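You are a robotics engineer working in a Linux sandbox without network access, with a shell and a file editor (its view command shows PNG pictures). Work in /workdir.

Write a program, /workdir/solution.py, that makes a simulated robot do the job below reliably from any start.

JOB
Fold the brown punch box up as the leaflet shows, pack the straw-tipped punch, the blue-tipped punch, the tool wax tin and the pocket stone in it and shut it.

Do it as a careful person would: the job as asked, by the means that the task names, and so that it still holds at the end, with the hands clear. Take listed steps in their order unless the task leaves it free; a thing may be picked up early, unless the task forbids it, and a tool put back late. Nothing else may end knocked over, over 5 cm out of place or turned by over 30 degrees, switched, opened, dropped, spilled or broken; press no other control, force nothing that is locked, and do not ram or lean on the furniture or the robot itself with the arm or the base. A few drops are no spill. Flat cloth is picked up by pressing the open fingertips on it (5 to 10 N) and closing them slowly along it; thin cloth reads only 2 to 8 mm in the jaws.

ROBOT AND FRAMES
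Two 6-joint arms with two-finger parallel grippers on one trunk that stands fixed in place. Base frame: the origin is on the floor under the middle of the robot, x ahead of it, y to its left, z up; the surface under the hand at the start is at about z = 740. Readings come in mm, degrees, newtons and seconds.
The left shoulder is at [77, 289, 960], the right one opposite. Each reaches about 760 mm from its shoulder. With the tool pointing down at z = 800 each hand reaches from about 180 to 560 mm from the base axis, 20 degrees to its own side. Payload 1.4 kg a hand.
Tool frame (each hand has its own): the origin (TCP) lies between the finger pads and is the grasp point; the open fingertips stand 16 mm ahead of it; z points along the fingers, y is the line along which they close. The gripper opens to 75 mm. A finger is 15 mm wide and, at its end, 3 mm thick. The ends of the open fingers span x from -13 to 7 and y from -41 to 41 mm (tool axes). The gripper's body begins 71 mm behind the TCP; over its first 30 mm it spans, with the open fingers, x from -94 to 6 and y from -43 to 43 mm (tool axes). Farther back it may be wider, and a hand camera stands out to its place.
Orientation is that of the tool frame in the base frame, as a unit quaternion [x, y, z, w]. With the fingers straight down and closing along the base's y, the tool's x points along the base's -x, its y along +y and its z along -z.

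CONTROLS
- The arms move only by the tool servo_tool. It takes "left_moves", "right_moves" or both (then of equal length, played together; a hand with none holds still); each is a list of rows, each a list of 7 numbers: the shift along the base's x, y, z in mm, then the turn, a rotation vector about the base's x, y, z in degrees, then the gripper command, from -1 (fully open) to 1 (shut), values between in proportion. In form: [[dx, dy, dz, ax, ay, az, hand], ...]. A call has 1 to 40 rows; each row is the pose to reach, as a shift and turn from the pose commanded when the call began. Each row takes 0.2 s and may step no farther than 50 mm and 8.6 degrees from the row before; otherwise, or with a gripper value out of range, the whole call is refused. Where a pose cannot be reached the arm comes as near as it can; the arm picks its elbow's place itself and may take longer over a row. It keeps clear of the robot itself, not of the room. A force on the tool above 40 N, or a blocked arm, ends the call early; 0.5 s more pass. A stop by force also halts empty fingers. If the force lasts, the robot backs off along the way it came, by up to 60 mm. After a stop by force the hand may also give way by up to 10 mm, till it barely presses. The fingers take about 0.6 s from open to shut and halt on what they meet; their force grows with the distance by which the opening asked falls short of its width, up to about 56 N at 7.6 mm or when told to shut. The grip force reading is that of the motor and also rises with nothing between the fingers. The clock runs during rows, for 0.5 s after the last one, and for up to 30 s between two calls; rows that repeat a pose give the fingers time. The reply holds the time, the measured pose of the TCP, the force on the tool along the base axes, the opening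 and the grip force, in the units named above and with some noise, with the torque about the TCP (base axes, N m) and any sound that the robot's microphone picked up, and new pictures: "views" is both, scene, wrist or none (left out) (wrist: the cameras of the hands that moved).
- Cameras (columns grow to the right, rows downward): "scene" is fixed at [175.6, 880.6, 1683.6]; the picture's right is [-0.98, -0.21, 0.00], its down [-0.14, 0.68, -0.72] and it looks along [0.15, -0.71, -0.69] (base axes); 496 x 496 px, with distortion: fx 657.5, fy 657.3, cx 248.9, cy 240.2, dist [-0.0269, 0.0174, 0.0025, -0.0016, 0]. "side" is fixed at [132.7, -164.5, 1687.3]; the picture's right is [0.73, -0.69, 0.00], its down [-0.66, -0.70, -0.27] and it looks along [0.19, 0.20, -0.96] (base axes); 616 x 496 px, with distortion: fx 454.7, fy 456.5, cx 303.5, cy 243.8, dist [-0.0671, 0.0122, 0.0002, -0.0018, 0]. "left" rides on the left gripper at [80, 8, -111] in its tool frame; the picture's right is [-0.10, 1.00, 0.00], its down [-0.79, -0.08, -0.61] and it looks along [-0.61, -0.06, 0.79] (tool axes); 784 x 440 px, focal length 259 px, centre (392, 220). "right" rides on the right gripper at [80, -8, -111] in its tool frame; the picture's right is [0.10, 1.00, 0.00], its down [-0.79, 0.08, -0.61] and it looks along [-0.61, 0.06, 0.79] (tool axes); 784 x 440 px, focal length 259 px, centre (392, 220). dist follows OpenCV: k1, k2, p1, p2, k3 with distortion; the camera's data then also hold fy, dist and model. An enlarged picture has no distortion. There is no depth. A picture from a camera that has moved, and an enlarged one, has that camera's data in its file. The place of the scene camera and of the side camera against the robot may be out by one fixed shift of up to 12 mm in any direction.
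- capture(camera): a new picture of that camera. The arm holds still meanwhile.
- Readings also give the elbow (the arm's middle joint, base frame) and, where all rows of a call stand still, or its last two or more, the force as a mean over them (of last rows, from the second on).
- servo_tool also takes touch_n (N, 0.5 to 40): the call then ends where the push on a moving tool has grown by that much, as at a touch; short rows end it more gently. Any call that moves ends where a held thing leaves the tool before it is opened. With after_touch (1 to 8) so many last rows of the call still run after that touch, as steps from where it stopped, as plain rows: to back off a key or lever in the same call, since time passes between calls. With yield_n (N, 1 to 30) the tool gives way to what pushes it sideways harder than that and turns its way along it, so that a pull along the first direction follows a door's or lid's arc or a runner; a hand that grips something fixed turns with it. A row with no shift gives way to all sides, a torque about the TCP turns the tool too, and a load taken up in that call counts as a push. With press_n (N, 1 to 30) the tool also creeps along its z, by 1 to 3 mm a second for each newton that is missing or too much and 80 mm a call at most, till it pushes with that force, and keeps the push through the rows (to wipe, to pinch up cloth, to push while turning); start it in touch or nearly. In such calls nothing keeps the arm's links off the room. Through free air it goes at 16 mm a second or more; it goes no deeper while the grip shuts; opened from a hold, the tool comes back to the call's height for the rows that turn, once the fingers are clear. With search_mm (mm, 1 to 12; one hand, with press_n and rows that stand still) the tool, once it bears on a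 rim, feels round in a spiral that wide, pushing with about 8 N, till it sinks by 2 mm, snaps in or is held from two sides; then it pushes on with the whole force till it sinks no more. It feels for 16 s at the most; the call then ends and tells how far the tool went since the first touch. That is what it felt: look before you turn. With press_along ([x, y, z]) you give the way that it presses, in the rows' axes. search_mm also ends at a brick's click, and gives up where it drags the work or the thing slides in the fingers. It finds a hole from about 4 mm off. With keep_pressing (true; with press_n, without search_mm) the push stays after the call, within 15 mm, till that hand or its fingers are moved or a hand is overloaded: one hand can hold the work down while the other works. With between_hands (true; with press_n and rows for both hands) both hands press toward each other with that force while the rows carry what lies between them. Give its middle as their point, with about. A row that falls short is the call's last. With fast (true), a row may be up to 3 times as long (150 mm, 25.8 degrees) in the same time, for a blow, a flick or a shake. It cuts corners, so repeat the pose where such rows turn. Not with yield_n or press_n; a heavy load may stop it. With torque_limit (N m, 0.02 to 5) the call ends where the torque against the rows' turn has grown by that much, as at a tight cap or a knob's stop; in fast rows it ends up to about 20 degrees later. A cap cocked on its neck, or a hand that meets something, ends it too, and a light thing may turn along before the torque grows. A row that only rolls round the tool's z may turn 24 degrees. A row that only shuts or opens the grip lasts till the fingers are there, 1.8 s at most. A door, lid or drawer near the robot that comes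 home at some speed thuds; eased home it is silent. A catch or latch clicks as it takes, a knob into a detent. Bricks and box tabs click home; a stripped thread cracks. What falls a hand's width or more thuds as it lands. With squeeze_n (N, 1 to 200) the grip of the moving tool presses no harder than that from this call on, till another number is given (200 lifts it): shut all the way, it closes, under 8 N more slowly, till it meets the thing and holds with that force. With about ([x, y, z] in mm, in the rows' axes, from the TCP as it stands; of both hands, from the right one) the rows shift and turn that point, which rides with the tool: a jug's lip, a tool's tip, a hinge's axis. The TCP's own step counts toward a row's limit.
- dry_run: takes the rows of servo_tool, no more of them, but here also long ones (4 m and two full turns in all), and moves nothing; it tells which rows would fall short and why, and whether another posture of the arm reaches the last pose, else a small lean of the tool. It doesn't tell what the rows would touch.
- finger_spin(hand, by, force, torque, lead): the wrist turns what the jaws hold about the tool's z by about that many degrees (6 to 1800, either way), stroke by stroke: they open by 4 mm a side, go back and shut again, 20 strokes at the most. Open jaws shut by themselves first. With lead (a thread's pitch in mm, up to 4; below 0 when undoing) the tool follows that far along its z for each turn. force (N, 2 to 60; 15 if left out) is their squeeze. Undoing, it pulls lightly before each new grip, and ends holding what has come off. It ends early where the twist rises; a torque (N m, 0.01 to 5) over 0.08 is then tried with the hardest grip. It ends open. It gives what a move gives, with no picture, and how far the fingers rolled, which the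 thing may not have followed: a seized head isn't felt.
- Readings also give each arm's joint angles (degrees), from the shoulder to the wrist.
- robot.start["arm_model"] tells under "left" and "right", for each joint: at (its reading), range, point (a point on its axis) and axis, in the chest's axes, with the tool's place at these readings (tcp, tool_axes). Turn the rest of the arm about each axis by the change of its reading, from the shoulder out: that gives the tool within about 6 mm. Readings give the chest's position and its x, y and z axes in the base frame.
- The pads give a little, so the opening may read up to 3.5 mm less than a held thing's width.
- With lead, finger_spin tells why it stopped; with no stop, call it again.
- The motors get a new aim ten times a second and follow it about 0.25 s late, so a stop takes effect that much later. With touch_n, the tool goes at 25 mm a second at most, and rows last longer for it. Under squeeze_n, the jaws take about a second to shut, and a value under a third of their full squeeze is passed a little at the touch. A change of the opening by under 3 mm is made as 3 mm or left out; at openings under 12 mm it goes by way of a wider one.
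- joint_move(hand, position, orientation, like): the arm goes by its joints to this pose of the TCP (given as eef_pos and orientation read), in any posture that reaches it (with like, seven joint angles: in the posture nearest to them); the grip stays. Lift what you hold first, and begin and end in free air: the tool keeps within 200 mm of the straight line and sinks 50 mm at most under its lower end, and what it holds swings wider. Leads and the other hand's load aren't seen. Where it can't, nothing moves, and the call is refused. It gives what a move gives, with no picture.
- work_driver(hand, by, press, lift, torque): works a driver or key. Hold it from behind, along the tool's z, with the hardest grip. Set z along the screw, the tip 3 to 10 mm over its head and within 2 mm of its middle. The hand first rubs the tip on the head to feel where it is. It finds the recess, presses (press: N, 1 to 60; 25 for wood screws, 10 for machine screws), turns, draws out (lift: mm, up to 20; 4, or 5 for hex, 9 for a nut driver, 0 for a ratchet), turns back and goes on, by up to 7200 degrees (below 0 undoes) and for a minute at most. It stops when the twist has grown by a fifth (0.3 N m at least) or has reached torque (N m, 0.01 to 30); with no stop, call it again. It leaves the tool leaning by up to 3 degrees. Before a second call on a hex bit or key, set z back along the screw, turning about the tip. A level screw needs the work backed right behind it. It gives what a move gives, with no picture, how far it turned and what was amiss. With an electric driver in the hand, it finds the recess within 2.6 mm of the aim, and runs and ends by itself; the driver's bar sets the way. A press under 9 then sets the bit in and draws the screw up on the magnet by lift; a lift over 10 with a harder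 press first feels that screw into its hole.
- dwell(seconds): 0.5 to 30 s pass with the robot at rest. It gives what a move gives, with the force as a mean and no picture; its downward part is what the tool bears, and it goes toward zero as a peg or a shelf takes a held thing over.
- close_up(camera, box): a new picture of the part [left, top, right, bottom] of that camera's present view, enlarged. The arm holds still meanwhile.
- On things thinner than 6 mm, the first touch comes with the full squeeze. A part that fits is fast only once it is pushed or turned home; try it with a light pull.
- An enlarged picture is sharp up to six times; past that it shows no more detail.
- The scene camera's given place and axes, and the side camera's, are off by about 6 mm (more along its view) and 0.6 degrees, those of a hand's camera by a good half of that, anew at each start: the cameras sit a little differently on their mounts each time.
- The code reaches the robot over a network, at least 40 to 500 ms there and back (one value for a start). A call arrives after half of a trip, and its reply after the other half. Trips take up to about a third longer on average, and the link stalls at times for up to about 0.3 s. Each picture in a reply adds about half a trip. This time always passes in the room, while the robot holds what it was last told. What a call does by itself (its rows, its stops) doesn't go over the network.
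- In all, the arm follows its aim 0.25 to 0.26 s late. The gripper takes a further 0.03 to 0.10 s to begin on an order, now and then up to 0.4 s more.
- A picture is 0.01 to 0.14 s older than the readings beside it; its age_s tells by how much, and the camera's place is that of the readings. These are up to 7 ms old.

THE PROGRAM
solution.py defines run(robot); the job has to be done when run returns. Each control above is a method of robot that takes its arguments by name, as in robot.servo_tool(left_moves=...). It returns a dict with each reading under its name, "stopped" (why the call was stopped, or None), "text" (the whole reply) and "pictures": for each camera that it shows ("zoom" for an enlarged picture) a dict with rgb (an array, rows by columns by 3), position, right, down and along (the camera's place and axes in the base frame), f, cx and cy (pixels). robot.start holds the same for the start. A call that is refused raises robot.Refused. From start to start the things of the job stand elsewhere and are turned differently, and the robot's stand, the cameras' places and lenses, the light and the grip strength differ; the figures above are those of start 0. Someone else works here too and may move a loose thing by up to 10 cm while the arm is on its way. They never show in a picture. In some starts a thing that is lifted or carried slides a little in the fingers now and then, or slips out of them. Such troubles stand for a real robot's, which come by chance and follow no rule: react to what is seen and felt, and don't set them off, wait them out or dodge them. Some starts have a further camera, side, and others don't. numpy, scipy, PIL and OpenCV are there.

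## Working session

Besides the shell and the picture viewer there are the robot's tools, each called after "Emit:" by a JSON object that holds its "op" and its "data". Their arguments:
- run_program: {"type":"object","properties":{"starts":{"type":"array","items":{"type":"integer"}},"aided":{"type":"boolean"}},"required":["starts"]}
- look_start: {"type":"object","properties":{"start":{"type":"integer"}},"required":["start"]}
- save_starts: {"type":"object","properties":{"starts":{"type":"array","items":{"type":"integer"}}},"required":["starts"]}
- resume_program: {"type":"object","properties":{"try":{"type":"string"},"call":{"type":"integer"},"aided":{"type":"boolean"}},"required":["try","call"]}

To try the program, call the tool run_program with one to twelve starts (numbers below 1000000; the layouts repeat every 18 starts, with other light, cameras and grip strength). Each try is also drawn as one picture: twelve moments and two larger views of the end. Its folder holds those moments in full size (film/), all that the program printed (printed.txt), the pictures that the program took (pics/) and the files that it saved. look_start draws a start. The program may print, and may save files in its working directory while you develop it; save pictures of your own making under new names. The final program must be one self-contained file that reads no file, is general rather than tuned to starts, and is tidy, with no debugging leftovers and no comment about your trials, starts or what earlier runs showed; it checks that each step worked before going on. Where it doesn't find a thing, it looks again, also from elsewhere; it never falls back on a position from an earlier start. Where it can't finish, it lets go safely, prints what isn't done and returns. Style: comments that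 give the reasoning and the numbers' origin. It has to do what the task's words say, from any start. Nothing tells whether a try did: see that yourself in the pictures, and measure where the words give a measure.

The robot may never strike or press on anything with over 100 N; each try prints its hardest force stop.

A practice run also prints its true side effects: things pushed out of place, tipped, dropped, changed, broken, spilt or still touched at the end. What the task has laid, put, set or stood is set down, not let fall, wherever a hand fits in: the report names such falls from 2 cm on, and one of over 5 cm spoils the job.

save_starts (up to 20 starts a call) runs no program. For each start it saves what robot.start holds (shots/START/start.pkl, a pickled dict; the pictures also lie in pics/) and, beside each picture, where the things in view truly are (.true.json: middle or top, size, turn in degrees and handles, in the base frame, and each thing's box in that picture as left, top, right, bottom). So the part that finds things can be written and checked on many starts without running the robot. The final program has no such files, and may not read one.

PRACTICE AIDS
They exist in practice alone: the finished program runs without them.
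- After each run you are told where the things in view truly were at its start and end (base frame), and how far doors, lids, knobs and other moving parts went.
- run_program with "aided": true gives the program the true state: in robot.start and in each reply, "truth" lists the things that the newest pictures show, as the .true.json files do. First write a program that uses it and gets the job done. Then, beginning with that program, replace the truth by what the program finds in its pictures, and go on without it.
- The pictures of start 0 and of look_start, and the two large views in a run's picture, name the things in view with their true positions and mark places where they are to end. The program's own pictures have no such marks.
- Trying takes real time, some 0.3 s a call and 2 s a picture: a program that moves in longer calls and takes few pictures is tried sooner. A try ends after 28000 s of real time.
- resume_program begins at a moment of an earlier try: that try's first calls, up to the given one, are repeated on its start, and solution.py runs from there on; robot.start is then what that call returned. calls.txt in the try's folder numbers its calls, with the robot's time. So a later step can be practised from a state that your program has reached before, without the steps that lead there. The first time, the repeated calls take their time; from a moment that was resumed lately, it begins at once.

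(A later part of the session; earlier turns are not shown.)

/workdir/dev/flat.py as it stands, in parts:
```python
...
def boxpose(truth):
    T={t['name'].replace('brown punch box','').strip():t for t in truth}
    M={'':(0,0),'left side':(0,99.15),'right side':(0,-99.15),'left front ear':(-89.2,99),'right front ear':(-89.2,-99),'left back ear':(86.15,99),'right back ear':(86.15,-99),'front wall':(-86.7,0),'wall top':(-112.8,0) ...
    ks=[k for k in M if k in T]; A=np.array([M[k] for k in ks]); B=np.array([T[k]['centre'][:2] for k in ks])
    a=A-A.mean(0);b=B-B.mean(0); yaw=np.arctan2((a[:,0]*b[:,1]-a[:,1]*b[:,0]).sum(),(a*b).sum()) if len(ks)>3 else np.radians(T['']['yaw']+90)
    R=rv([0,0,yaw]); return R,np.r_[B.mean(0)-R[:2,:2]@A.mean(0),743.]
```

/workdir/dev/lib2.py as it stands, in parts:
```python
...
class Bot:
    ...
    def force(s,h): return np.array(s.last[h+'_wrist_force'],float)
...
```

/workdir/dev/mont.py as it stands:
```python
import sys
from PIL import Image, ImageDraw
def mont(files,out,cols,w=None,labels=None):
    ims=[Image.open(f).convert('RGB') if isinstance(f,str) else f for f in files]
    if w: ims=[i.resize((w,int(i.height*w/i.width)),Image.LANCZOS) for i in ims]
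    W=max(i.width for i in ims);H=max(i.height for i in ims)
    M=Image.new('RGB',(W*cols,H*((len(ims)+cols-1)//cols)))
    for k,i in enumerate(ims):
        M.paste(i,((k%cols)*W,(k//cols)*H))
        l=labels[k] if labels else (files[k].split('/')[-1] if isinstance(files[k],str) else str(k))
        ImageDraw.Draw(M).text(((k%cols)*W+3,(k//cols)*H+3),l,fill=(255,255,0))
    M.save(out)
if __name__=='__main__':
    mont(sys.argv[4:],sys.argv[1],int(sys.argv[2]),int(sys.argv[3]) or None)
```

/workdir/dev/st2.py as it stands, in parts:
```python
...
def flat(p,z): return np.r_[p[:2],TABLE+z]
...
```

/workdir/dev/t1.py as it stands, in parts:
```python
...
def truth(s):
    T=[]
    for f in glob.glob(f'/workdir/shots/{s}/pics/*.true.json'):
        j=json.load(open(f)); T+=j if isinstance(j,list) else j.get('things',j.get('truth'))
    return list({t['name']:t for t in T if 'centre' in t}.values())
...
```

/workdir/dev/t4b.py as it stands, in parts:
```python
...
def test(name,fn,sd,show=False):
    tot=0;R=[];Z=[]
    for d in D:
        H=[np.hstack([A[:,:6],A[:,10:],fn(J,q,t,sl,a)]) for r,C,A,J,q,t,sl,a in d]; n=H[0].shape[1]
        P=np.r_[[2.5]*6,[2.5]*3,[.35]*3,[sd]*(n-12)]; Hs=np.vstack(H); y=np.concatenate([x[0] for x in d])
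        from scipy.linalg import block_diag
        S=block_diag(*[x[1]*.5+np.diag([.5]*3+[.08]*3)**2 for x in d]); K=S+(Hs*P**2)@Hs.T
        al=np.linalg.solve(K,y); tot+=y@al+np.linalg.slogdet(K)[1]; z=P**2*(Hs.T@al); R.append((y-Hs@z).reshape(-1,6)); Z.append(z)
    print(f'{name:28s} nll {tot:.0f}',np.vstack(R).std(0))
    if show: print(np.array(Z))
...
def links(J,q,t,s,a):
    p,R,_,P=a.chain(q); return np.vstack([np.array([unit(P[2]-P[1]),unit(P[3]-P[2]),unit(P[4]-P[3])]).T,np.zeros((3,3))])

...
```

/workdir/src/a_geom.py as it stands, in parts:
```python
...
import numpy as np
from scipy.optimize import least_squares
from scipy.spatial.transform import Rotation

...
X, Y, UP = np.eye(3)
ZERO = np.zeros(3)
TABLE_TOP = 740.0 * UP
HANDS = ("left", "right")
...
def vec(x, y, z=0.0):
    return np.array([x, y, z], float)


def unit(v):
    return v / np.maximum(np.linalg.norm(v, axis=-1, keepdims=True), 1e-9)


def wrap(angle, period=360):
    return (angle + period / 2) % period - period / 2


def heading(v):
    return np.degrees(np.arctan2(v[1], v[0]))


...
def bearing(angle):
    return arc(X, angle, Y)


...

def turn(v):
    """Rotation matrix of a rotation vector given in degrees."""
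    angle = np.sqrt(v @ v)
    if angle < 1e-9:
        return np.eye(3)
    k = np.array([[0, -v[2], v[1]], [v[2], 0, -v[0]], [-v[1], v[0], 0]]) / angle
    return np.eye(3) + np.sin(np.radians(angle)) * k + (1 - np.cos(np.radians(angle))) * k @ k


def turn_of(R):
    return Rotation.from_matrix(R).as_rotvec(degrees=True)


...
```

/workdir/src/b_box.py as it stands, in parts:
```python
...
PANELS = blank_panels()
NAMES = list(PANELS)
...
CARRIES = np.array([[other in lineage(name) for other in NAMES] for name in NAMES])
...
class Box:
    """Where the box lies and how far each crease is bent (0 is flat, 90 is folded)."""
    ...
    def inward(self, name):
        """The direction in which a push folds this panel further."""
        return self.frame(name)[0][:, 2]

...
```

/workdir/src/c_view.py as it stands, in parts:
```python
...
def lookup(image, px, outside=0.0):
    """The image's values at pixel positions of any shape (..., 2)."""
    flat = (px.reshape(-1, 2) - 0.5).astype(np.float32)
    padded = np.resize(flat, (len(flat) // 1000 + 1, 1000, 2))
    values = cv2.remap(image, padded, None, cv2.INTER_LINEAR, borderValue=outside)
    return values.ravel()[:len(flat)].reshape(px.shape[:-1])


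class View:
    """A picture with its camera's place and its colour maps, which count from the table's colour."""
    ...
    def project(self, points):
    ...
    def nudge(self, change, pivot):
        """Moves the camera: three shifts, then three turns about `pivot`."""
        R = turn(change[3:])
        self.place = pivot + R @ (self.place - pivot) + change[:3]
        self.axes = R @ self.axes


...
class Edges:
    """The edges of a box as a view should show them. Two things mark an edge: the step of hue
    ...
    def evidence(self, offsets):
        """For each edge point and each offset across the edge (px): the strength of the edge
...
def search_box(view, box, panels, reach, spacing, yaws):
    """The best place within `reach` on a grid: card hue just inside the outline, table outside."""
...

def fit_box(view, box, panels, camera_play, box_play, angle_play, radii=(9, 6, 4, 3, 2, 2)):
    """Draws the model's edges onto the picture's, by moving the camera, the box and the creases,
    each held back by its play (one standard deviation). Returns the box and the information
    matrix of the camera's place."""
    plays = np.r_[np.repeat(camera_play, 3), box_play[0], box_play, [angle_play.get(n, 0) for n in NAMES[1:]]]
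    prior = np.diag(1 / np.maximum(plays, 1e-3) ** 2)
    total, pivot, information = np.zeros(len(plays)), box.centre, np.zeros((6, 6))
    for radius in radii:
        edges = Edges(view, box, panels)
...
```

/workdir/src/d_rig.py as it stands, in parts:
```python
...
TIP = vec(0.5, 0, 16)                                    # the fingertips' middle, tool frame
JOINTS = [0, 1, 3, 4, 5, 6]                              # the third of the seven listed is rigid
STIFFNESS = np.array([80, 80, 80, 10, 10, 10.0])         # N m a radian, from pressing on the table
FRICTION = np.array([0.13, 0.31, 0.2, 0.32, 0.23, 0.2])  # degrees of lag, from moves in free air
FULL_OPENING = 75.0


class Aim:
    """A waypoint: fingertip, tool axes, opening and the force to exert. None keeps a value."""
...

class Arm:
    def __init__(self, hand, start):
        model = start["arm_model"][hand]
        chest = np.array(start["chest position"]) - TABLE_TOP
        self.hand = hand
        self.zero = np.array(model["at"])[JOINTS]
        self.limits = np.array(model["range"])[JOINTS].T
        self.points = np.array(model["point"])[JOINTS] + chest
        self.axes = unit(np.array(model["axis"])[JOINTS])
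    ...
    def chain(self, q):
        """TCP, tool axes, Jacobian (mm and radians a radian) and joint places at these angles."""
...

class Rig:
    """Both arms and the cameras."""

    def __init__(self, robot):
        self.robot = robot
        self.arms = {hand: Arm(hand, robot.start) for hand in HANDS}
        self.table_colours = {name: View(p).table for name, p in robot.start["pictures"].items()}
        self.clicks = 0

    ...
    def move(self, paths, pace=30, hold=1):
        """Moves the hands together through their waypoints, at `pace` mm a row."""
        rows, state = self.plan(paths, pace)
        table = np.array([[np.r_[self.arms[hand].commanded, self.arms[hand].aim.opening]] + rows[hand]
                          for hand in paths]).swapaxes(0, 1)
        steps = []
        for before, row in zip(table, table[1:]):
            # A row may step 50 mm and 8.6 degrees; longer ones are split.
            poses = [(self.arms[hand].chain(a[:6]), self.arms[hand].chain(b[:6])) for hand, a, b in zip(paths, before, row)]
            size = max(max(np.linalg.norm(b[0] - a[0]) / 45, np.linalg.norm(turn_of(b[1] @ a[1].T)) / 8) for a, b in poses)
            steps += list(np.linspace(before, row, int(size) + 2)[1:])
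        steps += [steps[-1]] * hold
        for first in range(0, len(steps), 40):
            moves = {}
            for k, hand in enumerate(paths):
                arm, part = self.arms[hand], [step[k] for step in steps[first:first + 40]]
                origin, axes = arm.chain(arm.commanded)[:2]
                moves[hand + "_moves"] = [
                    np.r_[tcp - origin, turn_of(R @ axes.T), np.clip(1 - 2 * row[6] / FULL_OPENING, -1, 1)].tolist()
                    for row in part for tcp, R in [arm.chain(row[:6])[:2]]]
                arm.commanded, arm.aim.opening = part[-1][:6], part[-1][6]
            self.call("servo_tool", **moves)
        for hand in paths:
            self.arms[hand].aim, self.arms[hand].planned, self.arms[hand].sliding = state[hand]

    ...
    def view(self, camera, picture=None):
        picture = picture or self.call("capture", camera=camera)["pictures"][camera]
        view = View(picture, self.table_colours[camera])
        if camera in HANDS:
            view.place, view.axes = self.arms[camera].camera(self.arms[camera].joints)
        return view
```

View /workdir/dev/m1.png

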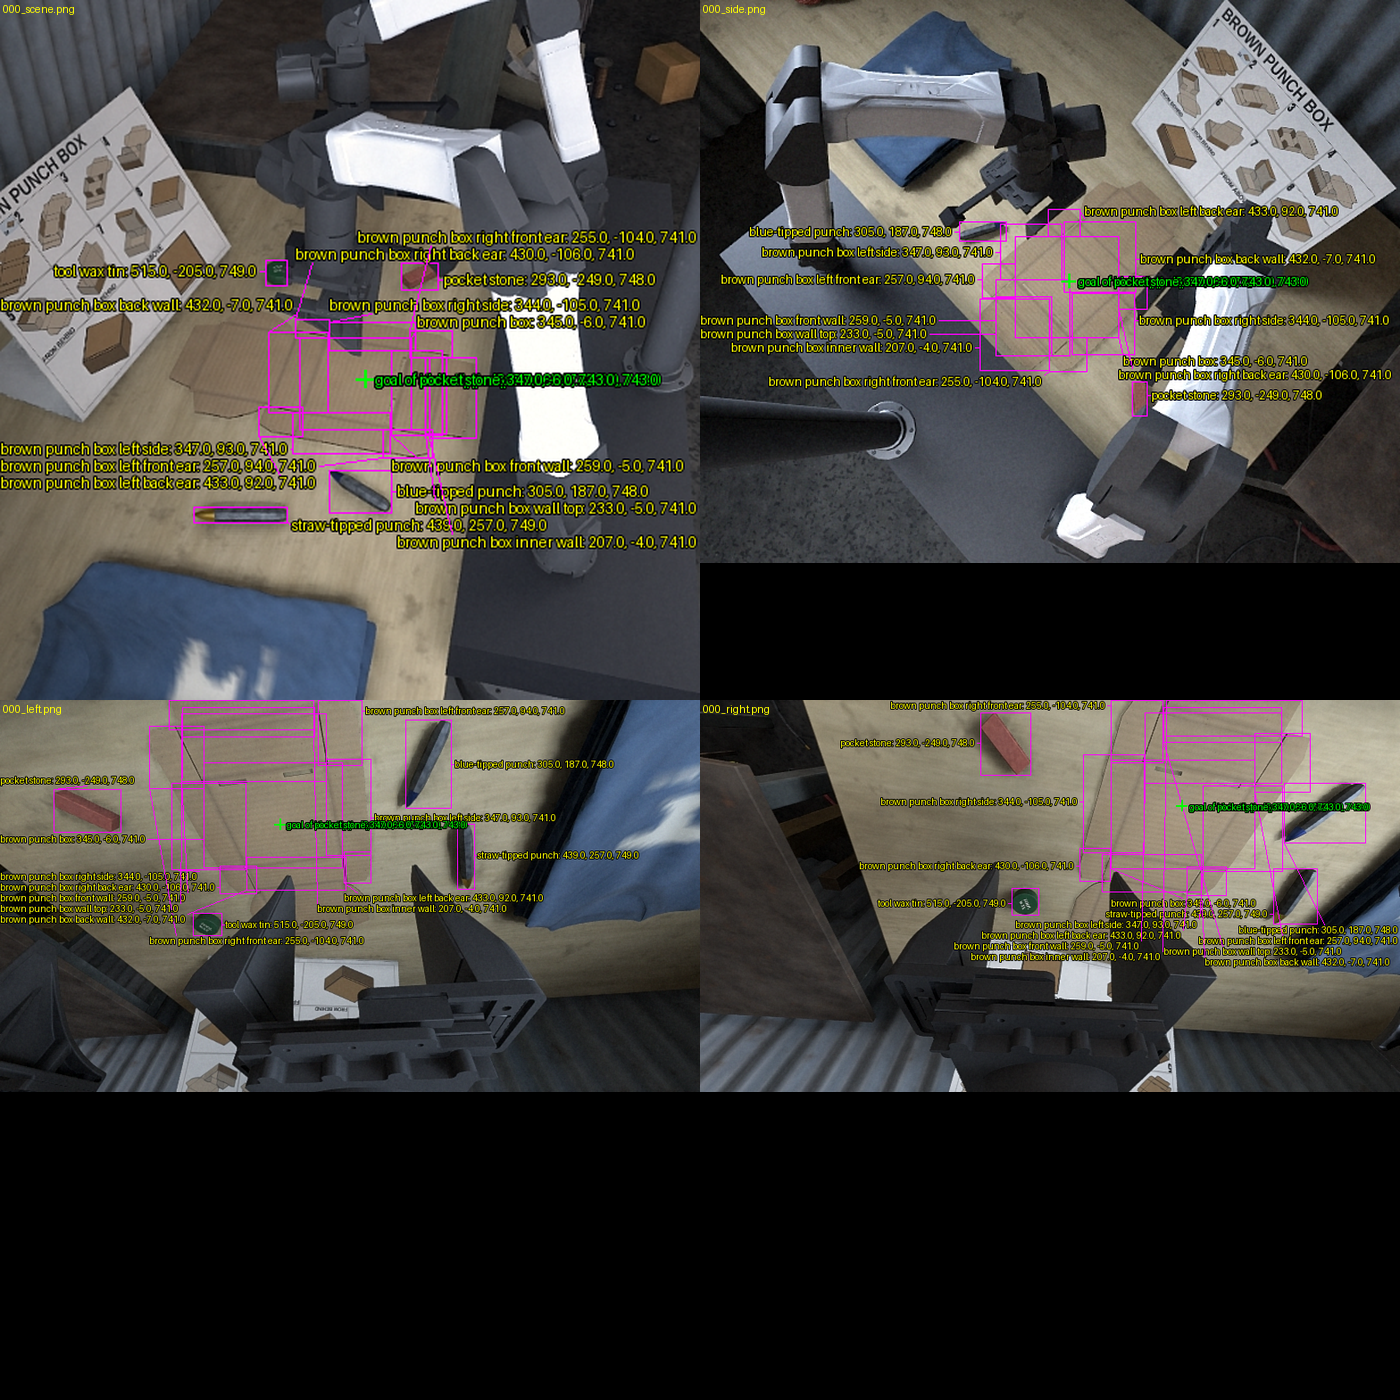

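```bash
cd /workdir; export OMP_NUM_THREADS=1; python3 - <<'E'
import re
s=open('src/a_geom.py').read()
s=s.replace("from scipy.optimize import least_squares\n","")
s=s.replace('''def turn(v):
    """Rotation matrix of a rotation vector given in degrees."""
    angle = np.sqrt(v @ v)
    if angle < 1e-9:
        return np.eye(3)
    k = np.array([[0, -v[2], v[1]], [v[2], 0, -v[0]], [-v[1], v[0], 0]]) / angle
''','''def crossing(v):
    """The matrix that takes the cross product of v with what it is applied to."""
    return np.array([[0, -v[2], v[1]], [v[2], 0, -v[0]], [-v[1], v[0], 0]])


def turn(v):
    """Rotation matrix of a rotation vector given in degrees."""
    angle = np.sqrt(v @ v)
    if angle < 1e-9:
        return np.eye(3)
    k = crossing(v) / angle
''')
open('src/a_geom.py','w').write(s)

s=open('src/c_view.py').read()
i=s.index('def fit_box'); 
s=s[:i]+'''def edge_misses(view, box, panels, radius, pivot):
    """How far (px) each edge in the picture lies from the model's, how far that can be trusted,
    and how it changes with the camera's place (6), the box's (3) and each crease's angle."""
    edges = Edges(view, box, panels)
    offsets = np.arange(-radius, radius + 0.1, 0.5)
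    strength, _ = edges.evidence(offsets)
    ranked = np.tanh(strength / 1.5) * (1 - 0.25 * (offsets / radius) ** 2)
    peak, rows = ranked.argmax(1), np.arange(len(strength))
    inner = np.clip(peak, 1, len(offsets) - 2)
    a, b, c = (strength[rows, inner + i] for i in (-1, 0, 1))
    miss = offsets[inner] + 0.5 * np.clip(0.5 * (a - c) / np.minimum(a - 2 * b + c, -1e-6), -1, 1)
    trust = np.clip(2 * b - 0.8, 0, 1) * (peak == inner) * np.where(edges.band, 1, 0.6)
    pull = np.stack([((view.project(edges.place + e * 0.1) - edges.px) * edges.normal).sum(1) * 10
                     for e in np.eye(3)], 1)

    def twist(about):
        return np.radians(np.cross(edges.place - about, pull))

    columns = [-pull, -twist(pivot), pull[:, :2], twist(box.centre)[:, 2:]]
    for k, name in enumerate(NAMES[1:], 1):
        crease, into = box.crease(name)
        axis = np.cross(into, box.inward(PANELS[name][0]))
        columns.append((twist(crease) @ axis * CARRIES[edges.panel, k])[:, None])
    return miss, trust, np.hstack(columns)


def fit_box(views, box, camera_play, box_play, angle_play, panels=NAMES, radii=(9, 6, 4, 3, 2, 2)):
    """Draws the model's edges onto the pictures', by moving the cameras, the box and the creases,
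    each held back by its play (one standard deviation; mm and degrees). Returns the box and the
    information that the edges give about the cameras' places and then the box's numbers."""
    shared = 6 * len(views)
    plays = np.r_[np.tile(np.repeat(camera_play, 3), len(views)), box_play[0], box_play,
                  [angle_play.get(name, 0) for name in NAMES[1:]]]
    prior = np.diag(1 / np.maximum(plays, 1e-3) ** 2)
    total, pivot = np.zeros(len(plays)), box.centre
    for radius in radii:
        miss, trust, slopes = zip(*(edge_misses(view, box, panels, radius, pivot) for view in views))
        miss, trust = np.concatenate(miss), np.concatenate(trust)
        J = np.hstack([block_diag(*(s[:, :6] for s in slopes)), np.vstack(slopes)[:, 6:]])
        step = np.zeros(len(plays))
        for scale in np.geomspace(radius, max(0.8, radius / 4), 6):
            # Neighbouring points share their errors, hence the low weight for each.
            weight = trust / (1 + ((miss - J @ step) / scale) ** 2) ** 2 / (1.5 * scale ** 2)
            information = J.T @ (J * weight[:, None])
            step = np.linalg.solve(information + prior, J.T @ (weight * miss) - prior @ total)
        total += step
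        for view, change in zip(views, step[:shared].reshape(-1, 6)):
            view.nudge(change, pivot)
        x, y, yaw, *bends = step[shared:]
        angles = {name: box.angles[name] + bend for name, bend in zip(NAMES[1:], bends) if name in angle_play}
        box = Box(box.centre + vec(x, y), wrap(box.yaw + yaw), {**box.angles, **angles})
    return box, information


def agreement(views, box, panels=NAMES):
    """How many edge points the pictures bear out, and their share of those in sight."""
    support = np.concatenate([Edges(view, box, panels).support() for view in views])
    return (support > 0).sum(), (support > 0).sum() / max(1, (support != 0).sum())


'''
open('src/c_view.py','w').write(s)
s=open('src/a_geom.py').read()
s=s.replace("from scipy.spatial","from scipy.linalg import block_diag\nfrom scipy.spatial")
open('src/a_geom.py','w').write(s)

s=open('src/d_rig.py').read()
i=s.index('class Arm:'); j=s.index('class Rig:')
s=s[:i]+'''class Chain:
    """An arm's joint axes and its tool at the joint angles `zero`."""

    def __init__(self, zero, points, axes, tcp, tool):
        self.zero, self.points, self.axes, self.tcp, self.tool = zero, points, axes, tcp, tool

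    def moved(self, shift, tilt):
        R, shoulder = turn(tilt), self.points[0]
        return Chain(self.zero, (self.points - shoulder) @ R.T + shoulder + shift, self.axes @ R.T,
                     R @ (self.tcp - shoulder) + shoulder + shift, R @ self.tool)

    def at(self, q):
        """TCP, tool axes, Jacobian (mm and radians a radian) and joint places at these angles."""
        R, t, axes, points = np.eye(3), ZERO, [], []
        for axis, point, angle in zip(self.axes, self.points, q - self.zero):
            axes.append(R @ axis)
            points.append(R @ point + t)
            step = turn(axis * angle)
            t, R = t + R @ (point - step @ point), R @ step
        tcp, axes, points = R @ self.tcp + t, np.array(axes), np.array(points)
        return tcp, R @ self.tool, np.vstack([np.cross(axes, tcp - points).T, axes.T]), points

    def solve(self, tcp, R, q):
        """Joint angles near q for this pose, and whether they reach it."""
        weights = np.repeat([1.0, 200.0], 3)
        for _ in range(40):
            here, axes, J, _ = self.at(q)
            miss = np.r_[tcp - here, np.radians(turn_of(R @ axes.T))] * weights
            if abs(miss).max() < 0.05:
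                break
            J = J * weights[:, None]
            step = np.linalg.solve(J.T @ J + 30 * np.eye(6), J.T @ miss)
            q = q + np.degrees(step) * min(1, 0.5 / abs(step).max())
        return q, np.linalg.norm(miss) < 1

    def weight_torques(self, q):
        """N m at each joint from the arm's own weight, with rough masses for its links."""
        tcp, R, J, p = self.at(q)
        centres = np.array([p[0], (p[1] + p[2]) / 2, (p[2] + p[3]) / 2, p[4], p[5], tcp + R @ vec(-42, 0, -95)])
        moments = ((centres - p[:, None]) * np.triu([0, 1.5, 1.0, 0.5, 0.4, 0.6])[..., None]).sum(1)
        return (np.cross(moments, -9.81e-3 * UP) * J[3:].T).sum(1)


class Arm:
    """`told` is the arm as the robot reckons it, `real` as the calibration finds it."""

    def __init__(self, hand, start):
        model = start["arm_model"][hand]
        chest = np.array(start["chest position"]) - TABLE_TOP
        self.hand = hand
        self.limits = np.array(model["range"])[JOINTS].T
        self.told = Chain(np.array(model["at"])[JOINTS], np.array(model["point"])[JOINTS] + chest,
                          unit(np.array(model["axis"])[JOINTS]), np.array(model["tcp"]) + chest,
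                          Rotation.from_matrix(np.array(model["tool_axes"]).T).as_matrix())
        self.sliding = np.zeros(6)
        self.correct(USUAL_ERRORS)
        self.read(start)
        camera = View(start["pictures"][hand])
        tcp, R = self.told.at(self.joints)[:2]
        self.mount = R.T @ (camera.place - tcp), R.T @ camera.axes
        self.anchor()

    def correct(self, errors):
        self.errors = errors
        self.real = self.told.moved(errors[6:9], errors[9:12])

    def misreading(self, q):
        """True minus read joint angles in free air."""
        return self.errors[:6] + GIVE * self.told.weight_torques(q)

    def read(self, reply):
        R = Rotation.from_quat(reply[self.hand + "_orientation"]).as_matrix()
        seed = np.array(reply[self.hand + "_joint angles"])[JOINTS]
        self.joints = self.told.solve(np.array(reply[self.hand + "_eef_pos"]) - TABLE_TOP, R, seed)[0]
        self.opening = reply[self.hand + "_opening"]

    @property
    def load(self):
        """N m that the joints exert on whatever holds the hand back from its aim."""
        return STIFFNESS * np.radians(self.commanded - FRICTION * self.sliding - self.joints)

    @property
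    def true_joints(self):
        return self.joints + self.misreading(self.joints) - GIVE * self.load

    @property
    def pose(self):
        tcp, R = self.real.at(self.true_joints)[:2]
        return tcp + R @ TIP, R

    @property
    def tip(self):
        return self.pose[0]

    def camera(self, q):
        """The hand camera's true place and axes at these true joint angles."""
        tcp, R = self.real.at(q)[:2]
        return tcp + R @ (self.mount[0] + self.errors[12:15]), R @ turn(self.errors[15:]) @ self.mount[1]

    def anchor(self, opening=None):
        """Counts further moves from where the arm now rests, which cancels sag and drift."""
        self.commanded = self.joints + FRICTION * self.sliding
        self.planned = self.true_joints
        self.aim = Aim(*self.pose, self.opening if opening is None else opening, ZERO)

    def azimuth(self, p):
        """The heading of p from the arm's upright first axis. The wrist rolls 118 to each side of it."""
        return heading(p - self.real.points[0])

    def posture(self, tip, R, seed):
        """True joint angles for a fingertip pose, or None. Where the arm is too short or its
        wrist near its stop, the hand leans toward the shoulder as little as will do."""
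        for _ in range(30):
            q, reached = self.real.solve(tip - R @ TIP, R, seed)
            read = q - self.misreading(q)
            if reached and read[3] < 84.5:
                return q if ((self.limits[0] + 2 < read) & (read < self.limits[1] - 2)).all() else None
            lean = max(0.3, (read[3] - 84.3) * 0.4) if reached else 3
            R = turn(np.cross(bearing(self.azimuth(tip)), UP) * lean) @ R
        return None

    def command(self, q, force):
        """The joint angles to ask for so that the arm comes to q and pushes with this force."""
        _, R, J, _ = self.real.at(q)
        torques = J.T @ np.r_[force, np.cross(R @ TIP, force)] / 1000
        return q - self.misreading(q) + np.degrees(torques / STIFFNESS) + GIVE * torques


'''+s[j:]
s=s.replace('''FULL_OPENING = 75.0
''','''GIVE = np.array([0.05, 0.05, 0.1, 0.55, 0.35, 0.5])      # degrees a N m, unseen by the readings
FULL_OPENING = 75.0
# What the calibration finds for each arm: six joint offsets, the shoulder's shift and tilt, and
# the hand camera's shift and turn. The trunk bows forward by a degree under the arms.
USUAL_ERRORS = np.r_[np.zeros(9), 0, -1, 0, np.zeros(6)]
ERROR_SPREAD = np.r_[0.8, 0.8, 0.8, 2.5, 2.5, 2.5, 6, 4, 3, 0.4, 0.5, 0.4, 3, 3, 3, 0.35, 0.35, 0.35]
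''')
s=s.replace("self.arms[hand].chain(a[:6]), self.arms[hand].chain(b[:6])","self.arms[hand].told.at(a[:6]), self.arms[hand].told.at(b[:6])").replace("arm.chain(","arm.told.at(")
s=s.replace("self.arms[camera].camera(self.arms[camera].joints)","self.arms[camera].camera(self.arms[camera].true_joints)")
open('src/d_rig.py','w').write(s)
E
cat > src/e_cal.py <<'E'
from d_rig import *
# ----------------------------------------------------------------------------------------------
# Calibration. The readings are centimetres off at the fingertips, and the folds need 2 mm. The
# flat blank is a target of known shape: each picture of it tells where the hand camera truly is.
# ----------------------------------------------------------------------------------------------
class Sighting:
    """One picture of the flat blank from a hand camera, and that camera's place against the blank."""

    def __init__(self, arm, view):
        self.arm, self.view, self.joints = arm, view, arm.joints
        self.good = False

    @property
    def true_joints(self):
        return self.joints + self.arm.misreading(self.joints)

    def measure(self, blank, reach):
        self.view.place, self.view.axes = self.arm.camera(self.true_joints)
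        if reach:
            blank = search_box(self.view, blank, NAMES, reach, 6, np.arange(-9, 10, 3))
        fit_box([self.view], blank, (12, 4) if reach else (3, 1), (0, 0), {})
        information = fit_box([self.view], blank, (12, 4), (0, 0), {}, radii=(3, 2, 2))[1]
        count, share = agreement([self.view], blank)
        self.good = count > 80 and share > 0.62
        R = turn(UP * blank.yaw)
        self.place, self.axes = (self.view.place - blank.centre) @ R, R.T @ self.view.axes
        self.covariance = np.linalg.inv(information[:6, :6] + 1e-4 * np.eye(6))

    def mismatch(self, blank):
        """Seen minus reckoned pose of the TCP, its covariance, and its slopes against the arm's
        errors and the blank's place."""
        q, R_blank = self.true_joints, turn(UP * blank.yaw)
        tcp, R, J, points = self.arm.real.at(q)
        place, axes = self.arm.camera(q)
        twist = R_blank @ self.axes @ axes.T
        miss = np.r_[blank.centre + R_blank @ self.place + twist @ (tcp - place) - tcp, turn_of(twist)]

        def about(point):
            return np.block([[np.eye(3), np.radians(crossing(point - tcp))], [np.zeros((3, 3)), np.eye(3)]])

        arm_slopes = np.hstack([np.vstack([np.radians(J[:3]), J[3:]]), about(points[0]), about(place) @ block_diag(R, R)])
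        lever = about(blank.centre)
        covariance = lever @ self.covariance @ lever.T + np.diag(np.repeat([0.7, 0.15], 3) ** 2)
        return miss, covariance, arm_slopes, -lever[:, [0, 1, 5]]


def fit_arms(arms, sightings, blank):
    """Fits both arms' errors and the blank's place to the sightings. Returns the blank and the
    sightings that agree with the fit."""
    usual, sightings = np.tile(USUAL_ERRORS, 2), [s for s in sightings if s.good]
    prior = np.r_[np.tile(ERROR_SPREAD, 2) ** -2, 1e-6, 1e-6, 1e-6]
    for tolerance in (1e4, 300, 50, 15, 15):
        normal, agreeing = np.diag(prior), []
        gradient = prior * np.r_[usual - np.concatenate([arms[hand].errors for hand in HANDS]), ZERO]
        for sighting in sightings:
            miss, covariance, arm_slopes, blank_slopes = sighting.mismatch(blank)
            J = np.hstack([arm_slopes * (sighting.arm.hand == hand) for hand in HANDS] + [blank_slopes])
            weight = np.linalg.inv(covariance)
            surprise = miss @ weight @ miss
            normal += J.T @ weight @ J / (1 + surprise / tolerance)
            gradient += J.T @ weight @ miss / (1 + surprise / tolerance)
            agreeing += [sighting] * int(surprise < 25)
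        step = np.linalg.solve(normal, gradient)
        for hand, change in zip(HANDS, step[:-3].reshape(2, -1)):
            arms[hand].correct(arms[hand].errors + change)
        blank = Box(blank.centre + vec(*step[-3:-1]), blank.yaw + step[-1])
    fit_arms.normal = normal
    return blank, agreeing


E
cat > dev/t6.py <<'E'
from t1 import *
from e_cal import *
import flat
np.set_printoptions(precision=1)
class FR:
    def __init__(s,st): s.start=st
for run in sys.argv[1:]:
    st,log=pickle.load(open(f'runs/{run}/cal.pkl','rb')); rig=Rig(FR(st)); t0=time.time()
    T=list({t['name']:t for l in log for t in l[3] if 'centre' in t}.values()); R,t=flat.boxpose(T); B0=Box(t,heading(R[:,0])); B=Box(t+[6,-5,0],B0.yaw+1); S=[]
    for i,(h,q,pic,_,sl) in enumerate(log):
        a=rig.arms[h]; a.joints=q; s=Sighting(a,rig.view(h,pic)); s.measure(B,60 if i<4 else 18); S.append(s)
        if i%2: B,ok=fit_arms(rig.arms,S,B)
    print(run,'good',sum(s.good for s in S),'ok',len(ok),len(S),time.time()-t0)
    for s in S: s.measure(B,0)
    B,ok=fit_arms(rig.arms,S,B); print('   good',sum(s.good for s in S),'ok',len(ok),B.centre-B0.centre,B.yaw-B0.yaw,np.array([s.mismatch(B)[0] for s in ok]).std(0).round(2).tolist())
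    E={h:rig.arms[h].errors for h in HANDS}; Bf=B
    for h in HANDS: print('  ',h,E[h])
    def tips(B): return np.array([turn(-UP*B.yaw)@((lambda p:p[0]+p[1]@TIP)(s.arm.real.at(s.true_joints))-B.centre) for s in S])
    ref=tips(B); C=np.linalg.inv(fit_arms.normal); sd=[]
    for s in S:
        _,_,A,Bx=s.mismatch(B); A[:,12:]=0; J=np.hstack([A*(s.arm.hand==h) for h in HANDS]+[Bx]); sd.append(np.sqrt(np.diag(J@C@J.T)))
    print('   post sd',np.mean(sd,0))
    for n in(12,16,20):
        B,ok=fit_arms(rig.arms,S[:n],Bf); d=tips(B)-ref; print('   n',n,'rms',np.sqrt((d**2).mean(0)),'max',abs(d).max(0))
    ims=globals().get('ims',[])
    for h in HANDS:
        a=rig.arms[h]; V=[s.view for s in S if s.arm is a]; M=np.percentile([v.shade for v in V[:8]],75,axis=0); v=V[0]; v.place,v.axes=a.mount[0]+E[h][12:15],turn(E[h][15:])@a.mount[1]
        for sy in(-1,1):
            c=v.project(vec(7,sy*39,16)); x,y=int(c[0]),int(c[1]); im=np.clip((M[y-15:y+25,x-20:x+20]+2)*120,0,255).astype(np.uint8); im=cv2.cvtColor(cv2.resize(im,None,fx=5,fy=5,interpolation=cv2.INTER_CUBIC),cv2.COLOR_GRAY2RGB)
            for P in ([(7,37.5,16),(7,40.5,16),(7,42.5,0),(7,44.5,-13)],[(7,37.5,16),(-6,37.5,16),(-20,37.5,1)]):
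                px=(v.project(np.array(P)*[1,sy,1])-[x-20,y-15])*5; cv2.polylines(im,[px.astype(np.int32)],False,(255,0,0))
            ims.append(Image.fromarray(im))
mont(ims,'dev/m1.png',4)
E
cd /workdir; PYTHONPATH=dev:src python3 dev/t6.py 059_start13 059_start5 059_start12
```

```text
Traceback (most recent call last):
  File "/workdir/dev/t6.py", line 1, in <module>
    from t1 import *
  File "/workdir/dev/t1.py", line 2, in <module>
    from c_view import *
  File "/workdir/src/c_view.py", line 1, in <module>
    from b_box import *
  File "/workdir/src/b_box.py", line 1, in <module>
    from a_geom import *
  File "/workdir/src/a_geom.py", line 1, in <module>
    import cv2
ModuleNotFoundError: No module named 'cv2'
```

View /workdir/dev/m1.png

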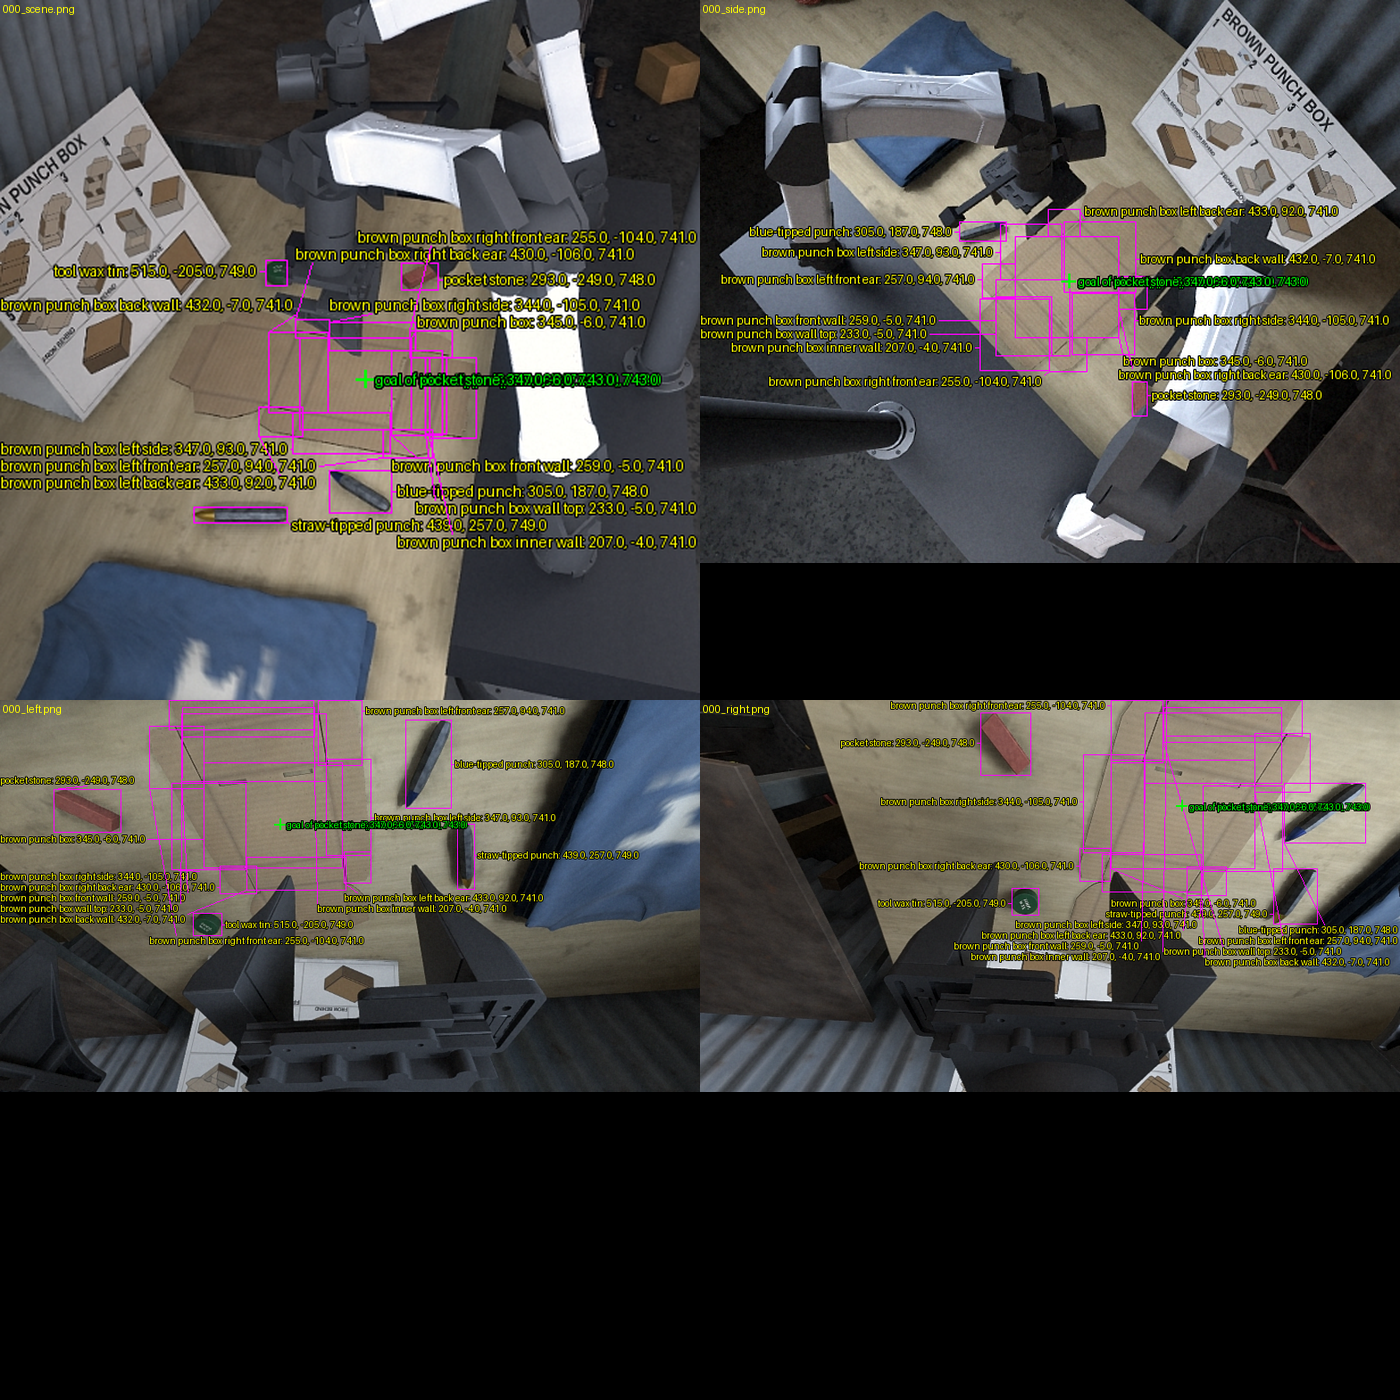

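```bash
cd /workdir; export OMP_NUM_THREADS=1; python3 dev/t6.py 059_start13 059_start5 059_start12
```

```text
059_start13 good 28 ok 28 28 7.586010456085205
   good 28 ok 28 [-2.9  1.4  0. ] 0.6661620294613644 [0.58, 0.72, 1.11, 0.16, 0.14, 0.12]
   left [-0.7 -0.1  0.1  2.3 -0.1  2.7  6.3 -1.3 -4.4 -0.3 -0.9  0.2  1.1  1.6 -1.6 -0.2 -0.2 -0.1]
   right [ 0.5  0.1  0.  -2.6  0.3 -2.1 -6.3  1.3 -2.1  0.  -1.2  0.1  0.4 -0.6  1.5 -0.4 -0.  -0. ]
   post sd [0.6 0.6 0.9 0.1 0.2 0.3]
   n 12 rms [0.4 0.4 1.2] max [0.7 0.7 1.8]
   n 16 rms [0.3 0.4 0.4] max [0.5 0.6 0.8]
   n 20 rms [0.2 0.3 0.2] max [0.5 0.5 0.3]
059_start5 good 26 ok 24 28 8.131725788116455
   good 25 ok 24 [-3.8  6.8  0. ] 0.9706586496785121 [1.08, 1.11, 1.14, 0.28, 0.24, 0.16]
   left [-0.7  0.6 -1.3  4.8  0.2 -2.8  6.  -1.7 -5.  -0.  -1.   0.2 -1.1  0.2  3.9  0.  -0.3  0. ]
   right [ 0.4  0.4  0.3 -2.2 -0.6 -1.6 -6.   1.7 -1.1  0.1 -1.4  0.1  0.9 -0.7  1.9 -0.5 -0.2 -0. ]
   post sd [0.7 0.7 0.9 0.1 0.2 0.3]
   n 12 rms [0.6 0.8 1.5] max [1.7 1.4 2.3]
   n 16 rms [0.4 0.2 0.6] max [0.8 0.4 1. ]
   n 20 rms [0.4 0.4 0.2] max [0.7 0.7 0.4]
059_start12 good 28 ok 28 28 8.039165496826172
   good 28 ok 28 [-5.4  0.3  0. ] -0.4775388287032669 [0.51, 0.59, 0.39, 0.14, 0.14, 0.1]
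   left [-0.2 -0.4  0.5 -1.2 -2.2 -1.  -1.9  3.1 -2.   0.1 -0.9  0.1  1.2 -0.9 -1.1  0.1  0.   0. ]
   right [-0.6 -0.   0.1  1.4 -2.1  4.3  1.9 -3.1 -3.4 -0.2 -0.9 -0.1 -6.3  1.8  3.8 -0.1 -0.1  0. ]
   post sd [0.6 0.6 0.8 0.1 0.2 0.3]
   n 12 rms [0.2 0.1 0.3] max [0.4 0.3 0.4]
   n 16 rms [0.1 0.2 0.2] max [0.2 0.5 0.4]
   n 20 rms [0.1 0.2 0.2] max [0.1 0.2 0.3]
```

View /workdir/dev/m1.png

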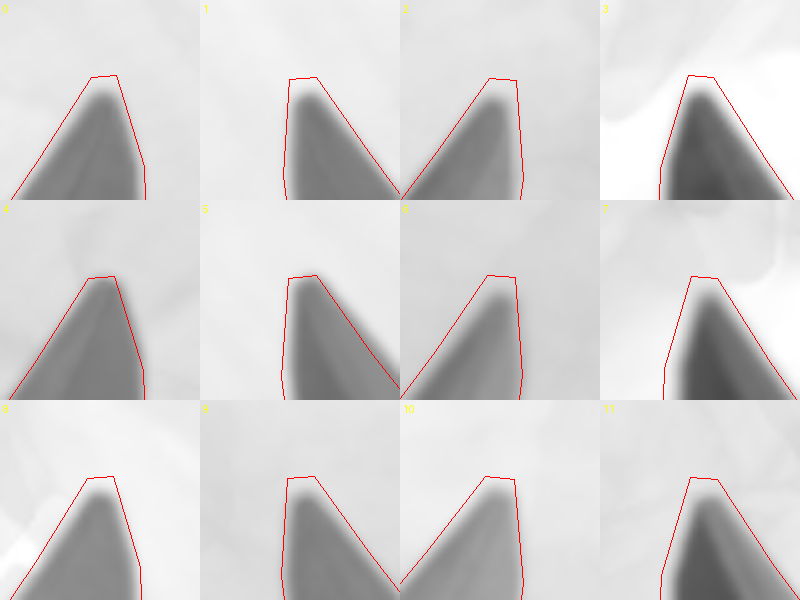

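```bash
cd /workdir; export OMP_NUM_THREADS=1; cat > dev/t7.py <<'E'
from t1 import *
N=['straw-tipped punch','blue-tipped punch','tool wax tin','pocket stone']; ims=[]
for s in (0,3,5,7,9,12,16):
    S=pickle.load(open(f'shots/{s}/start.pkl','rb')); T={t['name']:t for t in truth(s)}
    if s==0:
        for n in N: print(T[n])
    print(s,S['pictures']['scene']['position'].round(),S['pictures']['scene']['f'],S['pictures']['side']['position'].round())
    for cam in ('hand','scene'):
      for k,n in enumerate(N):
        v=View(S['pictures'][cam if cam=='scene' else HANDS[k//2]]); c=np.array(T[n]['centre'])-TABLE_TOP if n in T else ZERO
        g=np.mgrid[-90:90,-90:90].transpose(1,2,0); P=c+np.dstack([-g,np.zeros((180,180))]); px=v.project(P)
        ims.append(Image.fromarray(np.dstack([lookup(np.ascontiguousarray(v.rgb[...,i]),px) for i in range(3)])))
mont(ims,'dev/m1.png',8)
E
python3 dev/t7.py
```

```text
{'name': 'straw-tipped punch', 'centre': [439.0, 257.0, 749.0], 'size': [116.0, 19.0, 19.0], 'yaw': 12.0, 'tilt': 0, 'foot_top_z': [740.0, 759.0], 'box': [512, 139, 531, 212]}
{'name': 'blue-tipped punch', 'centre': [305.0, 187.0, 748.0], 'size': [95.0, 17.0, 17.0], 'yaw': -26.0, 'tilt': 0, 'foot_top_z': [740.0, 757.0], 'box': [454, 22, 505, 121]}
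{'name': 'tool wax tin', 'centre': [515.0, -205.0, 749.0], 'size': [45.0, 45.0, 18.0], 'yaw': 27.0, 'tilt': 0, 'foot_top_z': [740.0, 758.0], 'box': [216, 239, 248, 264]}
{'name': 'pocket stone', 'centre': [293.0, -249.0, 748.0], 'size': [60.0, 22.0, 16.0], 'yaw': -133.0, 'tilt': 0, 'foot_top_z': [740.0, 756.0], 'box': [60, 100, 135, 148]}
0 [ 176.  881. 1684.] 657.5 [ 133. -164. 1687.]
3 [ 759. -257. 1593.] 496.3 [ 265.   95. 1735.]
5 [ 240.  403. 1726.] 502.5 [ 177. -291. 1835.]
7 [ 299. -614. 1594.] 486.7 [ 348.  -23. 1801.]
9 [ 291. -562. 1511.] 515.8 [ 196.  141. 1740.]
12 [ 292.  600. 1638.] 657.5 [ 228.  -60. 1854.]
16 [ -66.  901. 1679.] 657.5 [ 100.   -4. 1737.]
```

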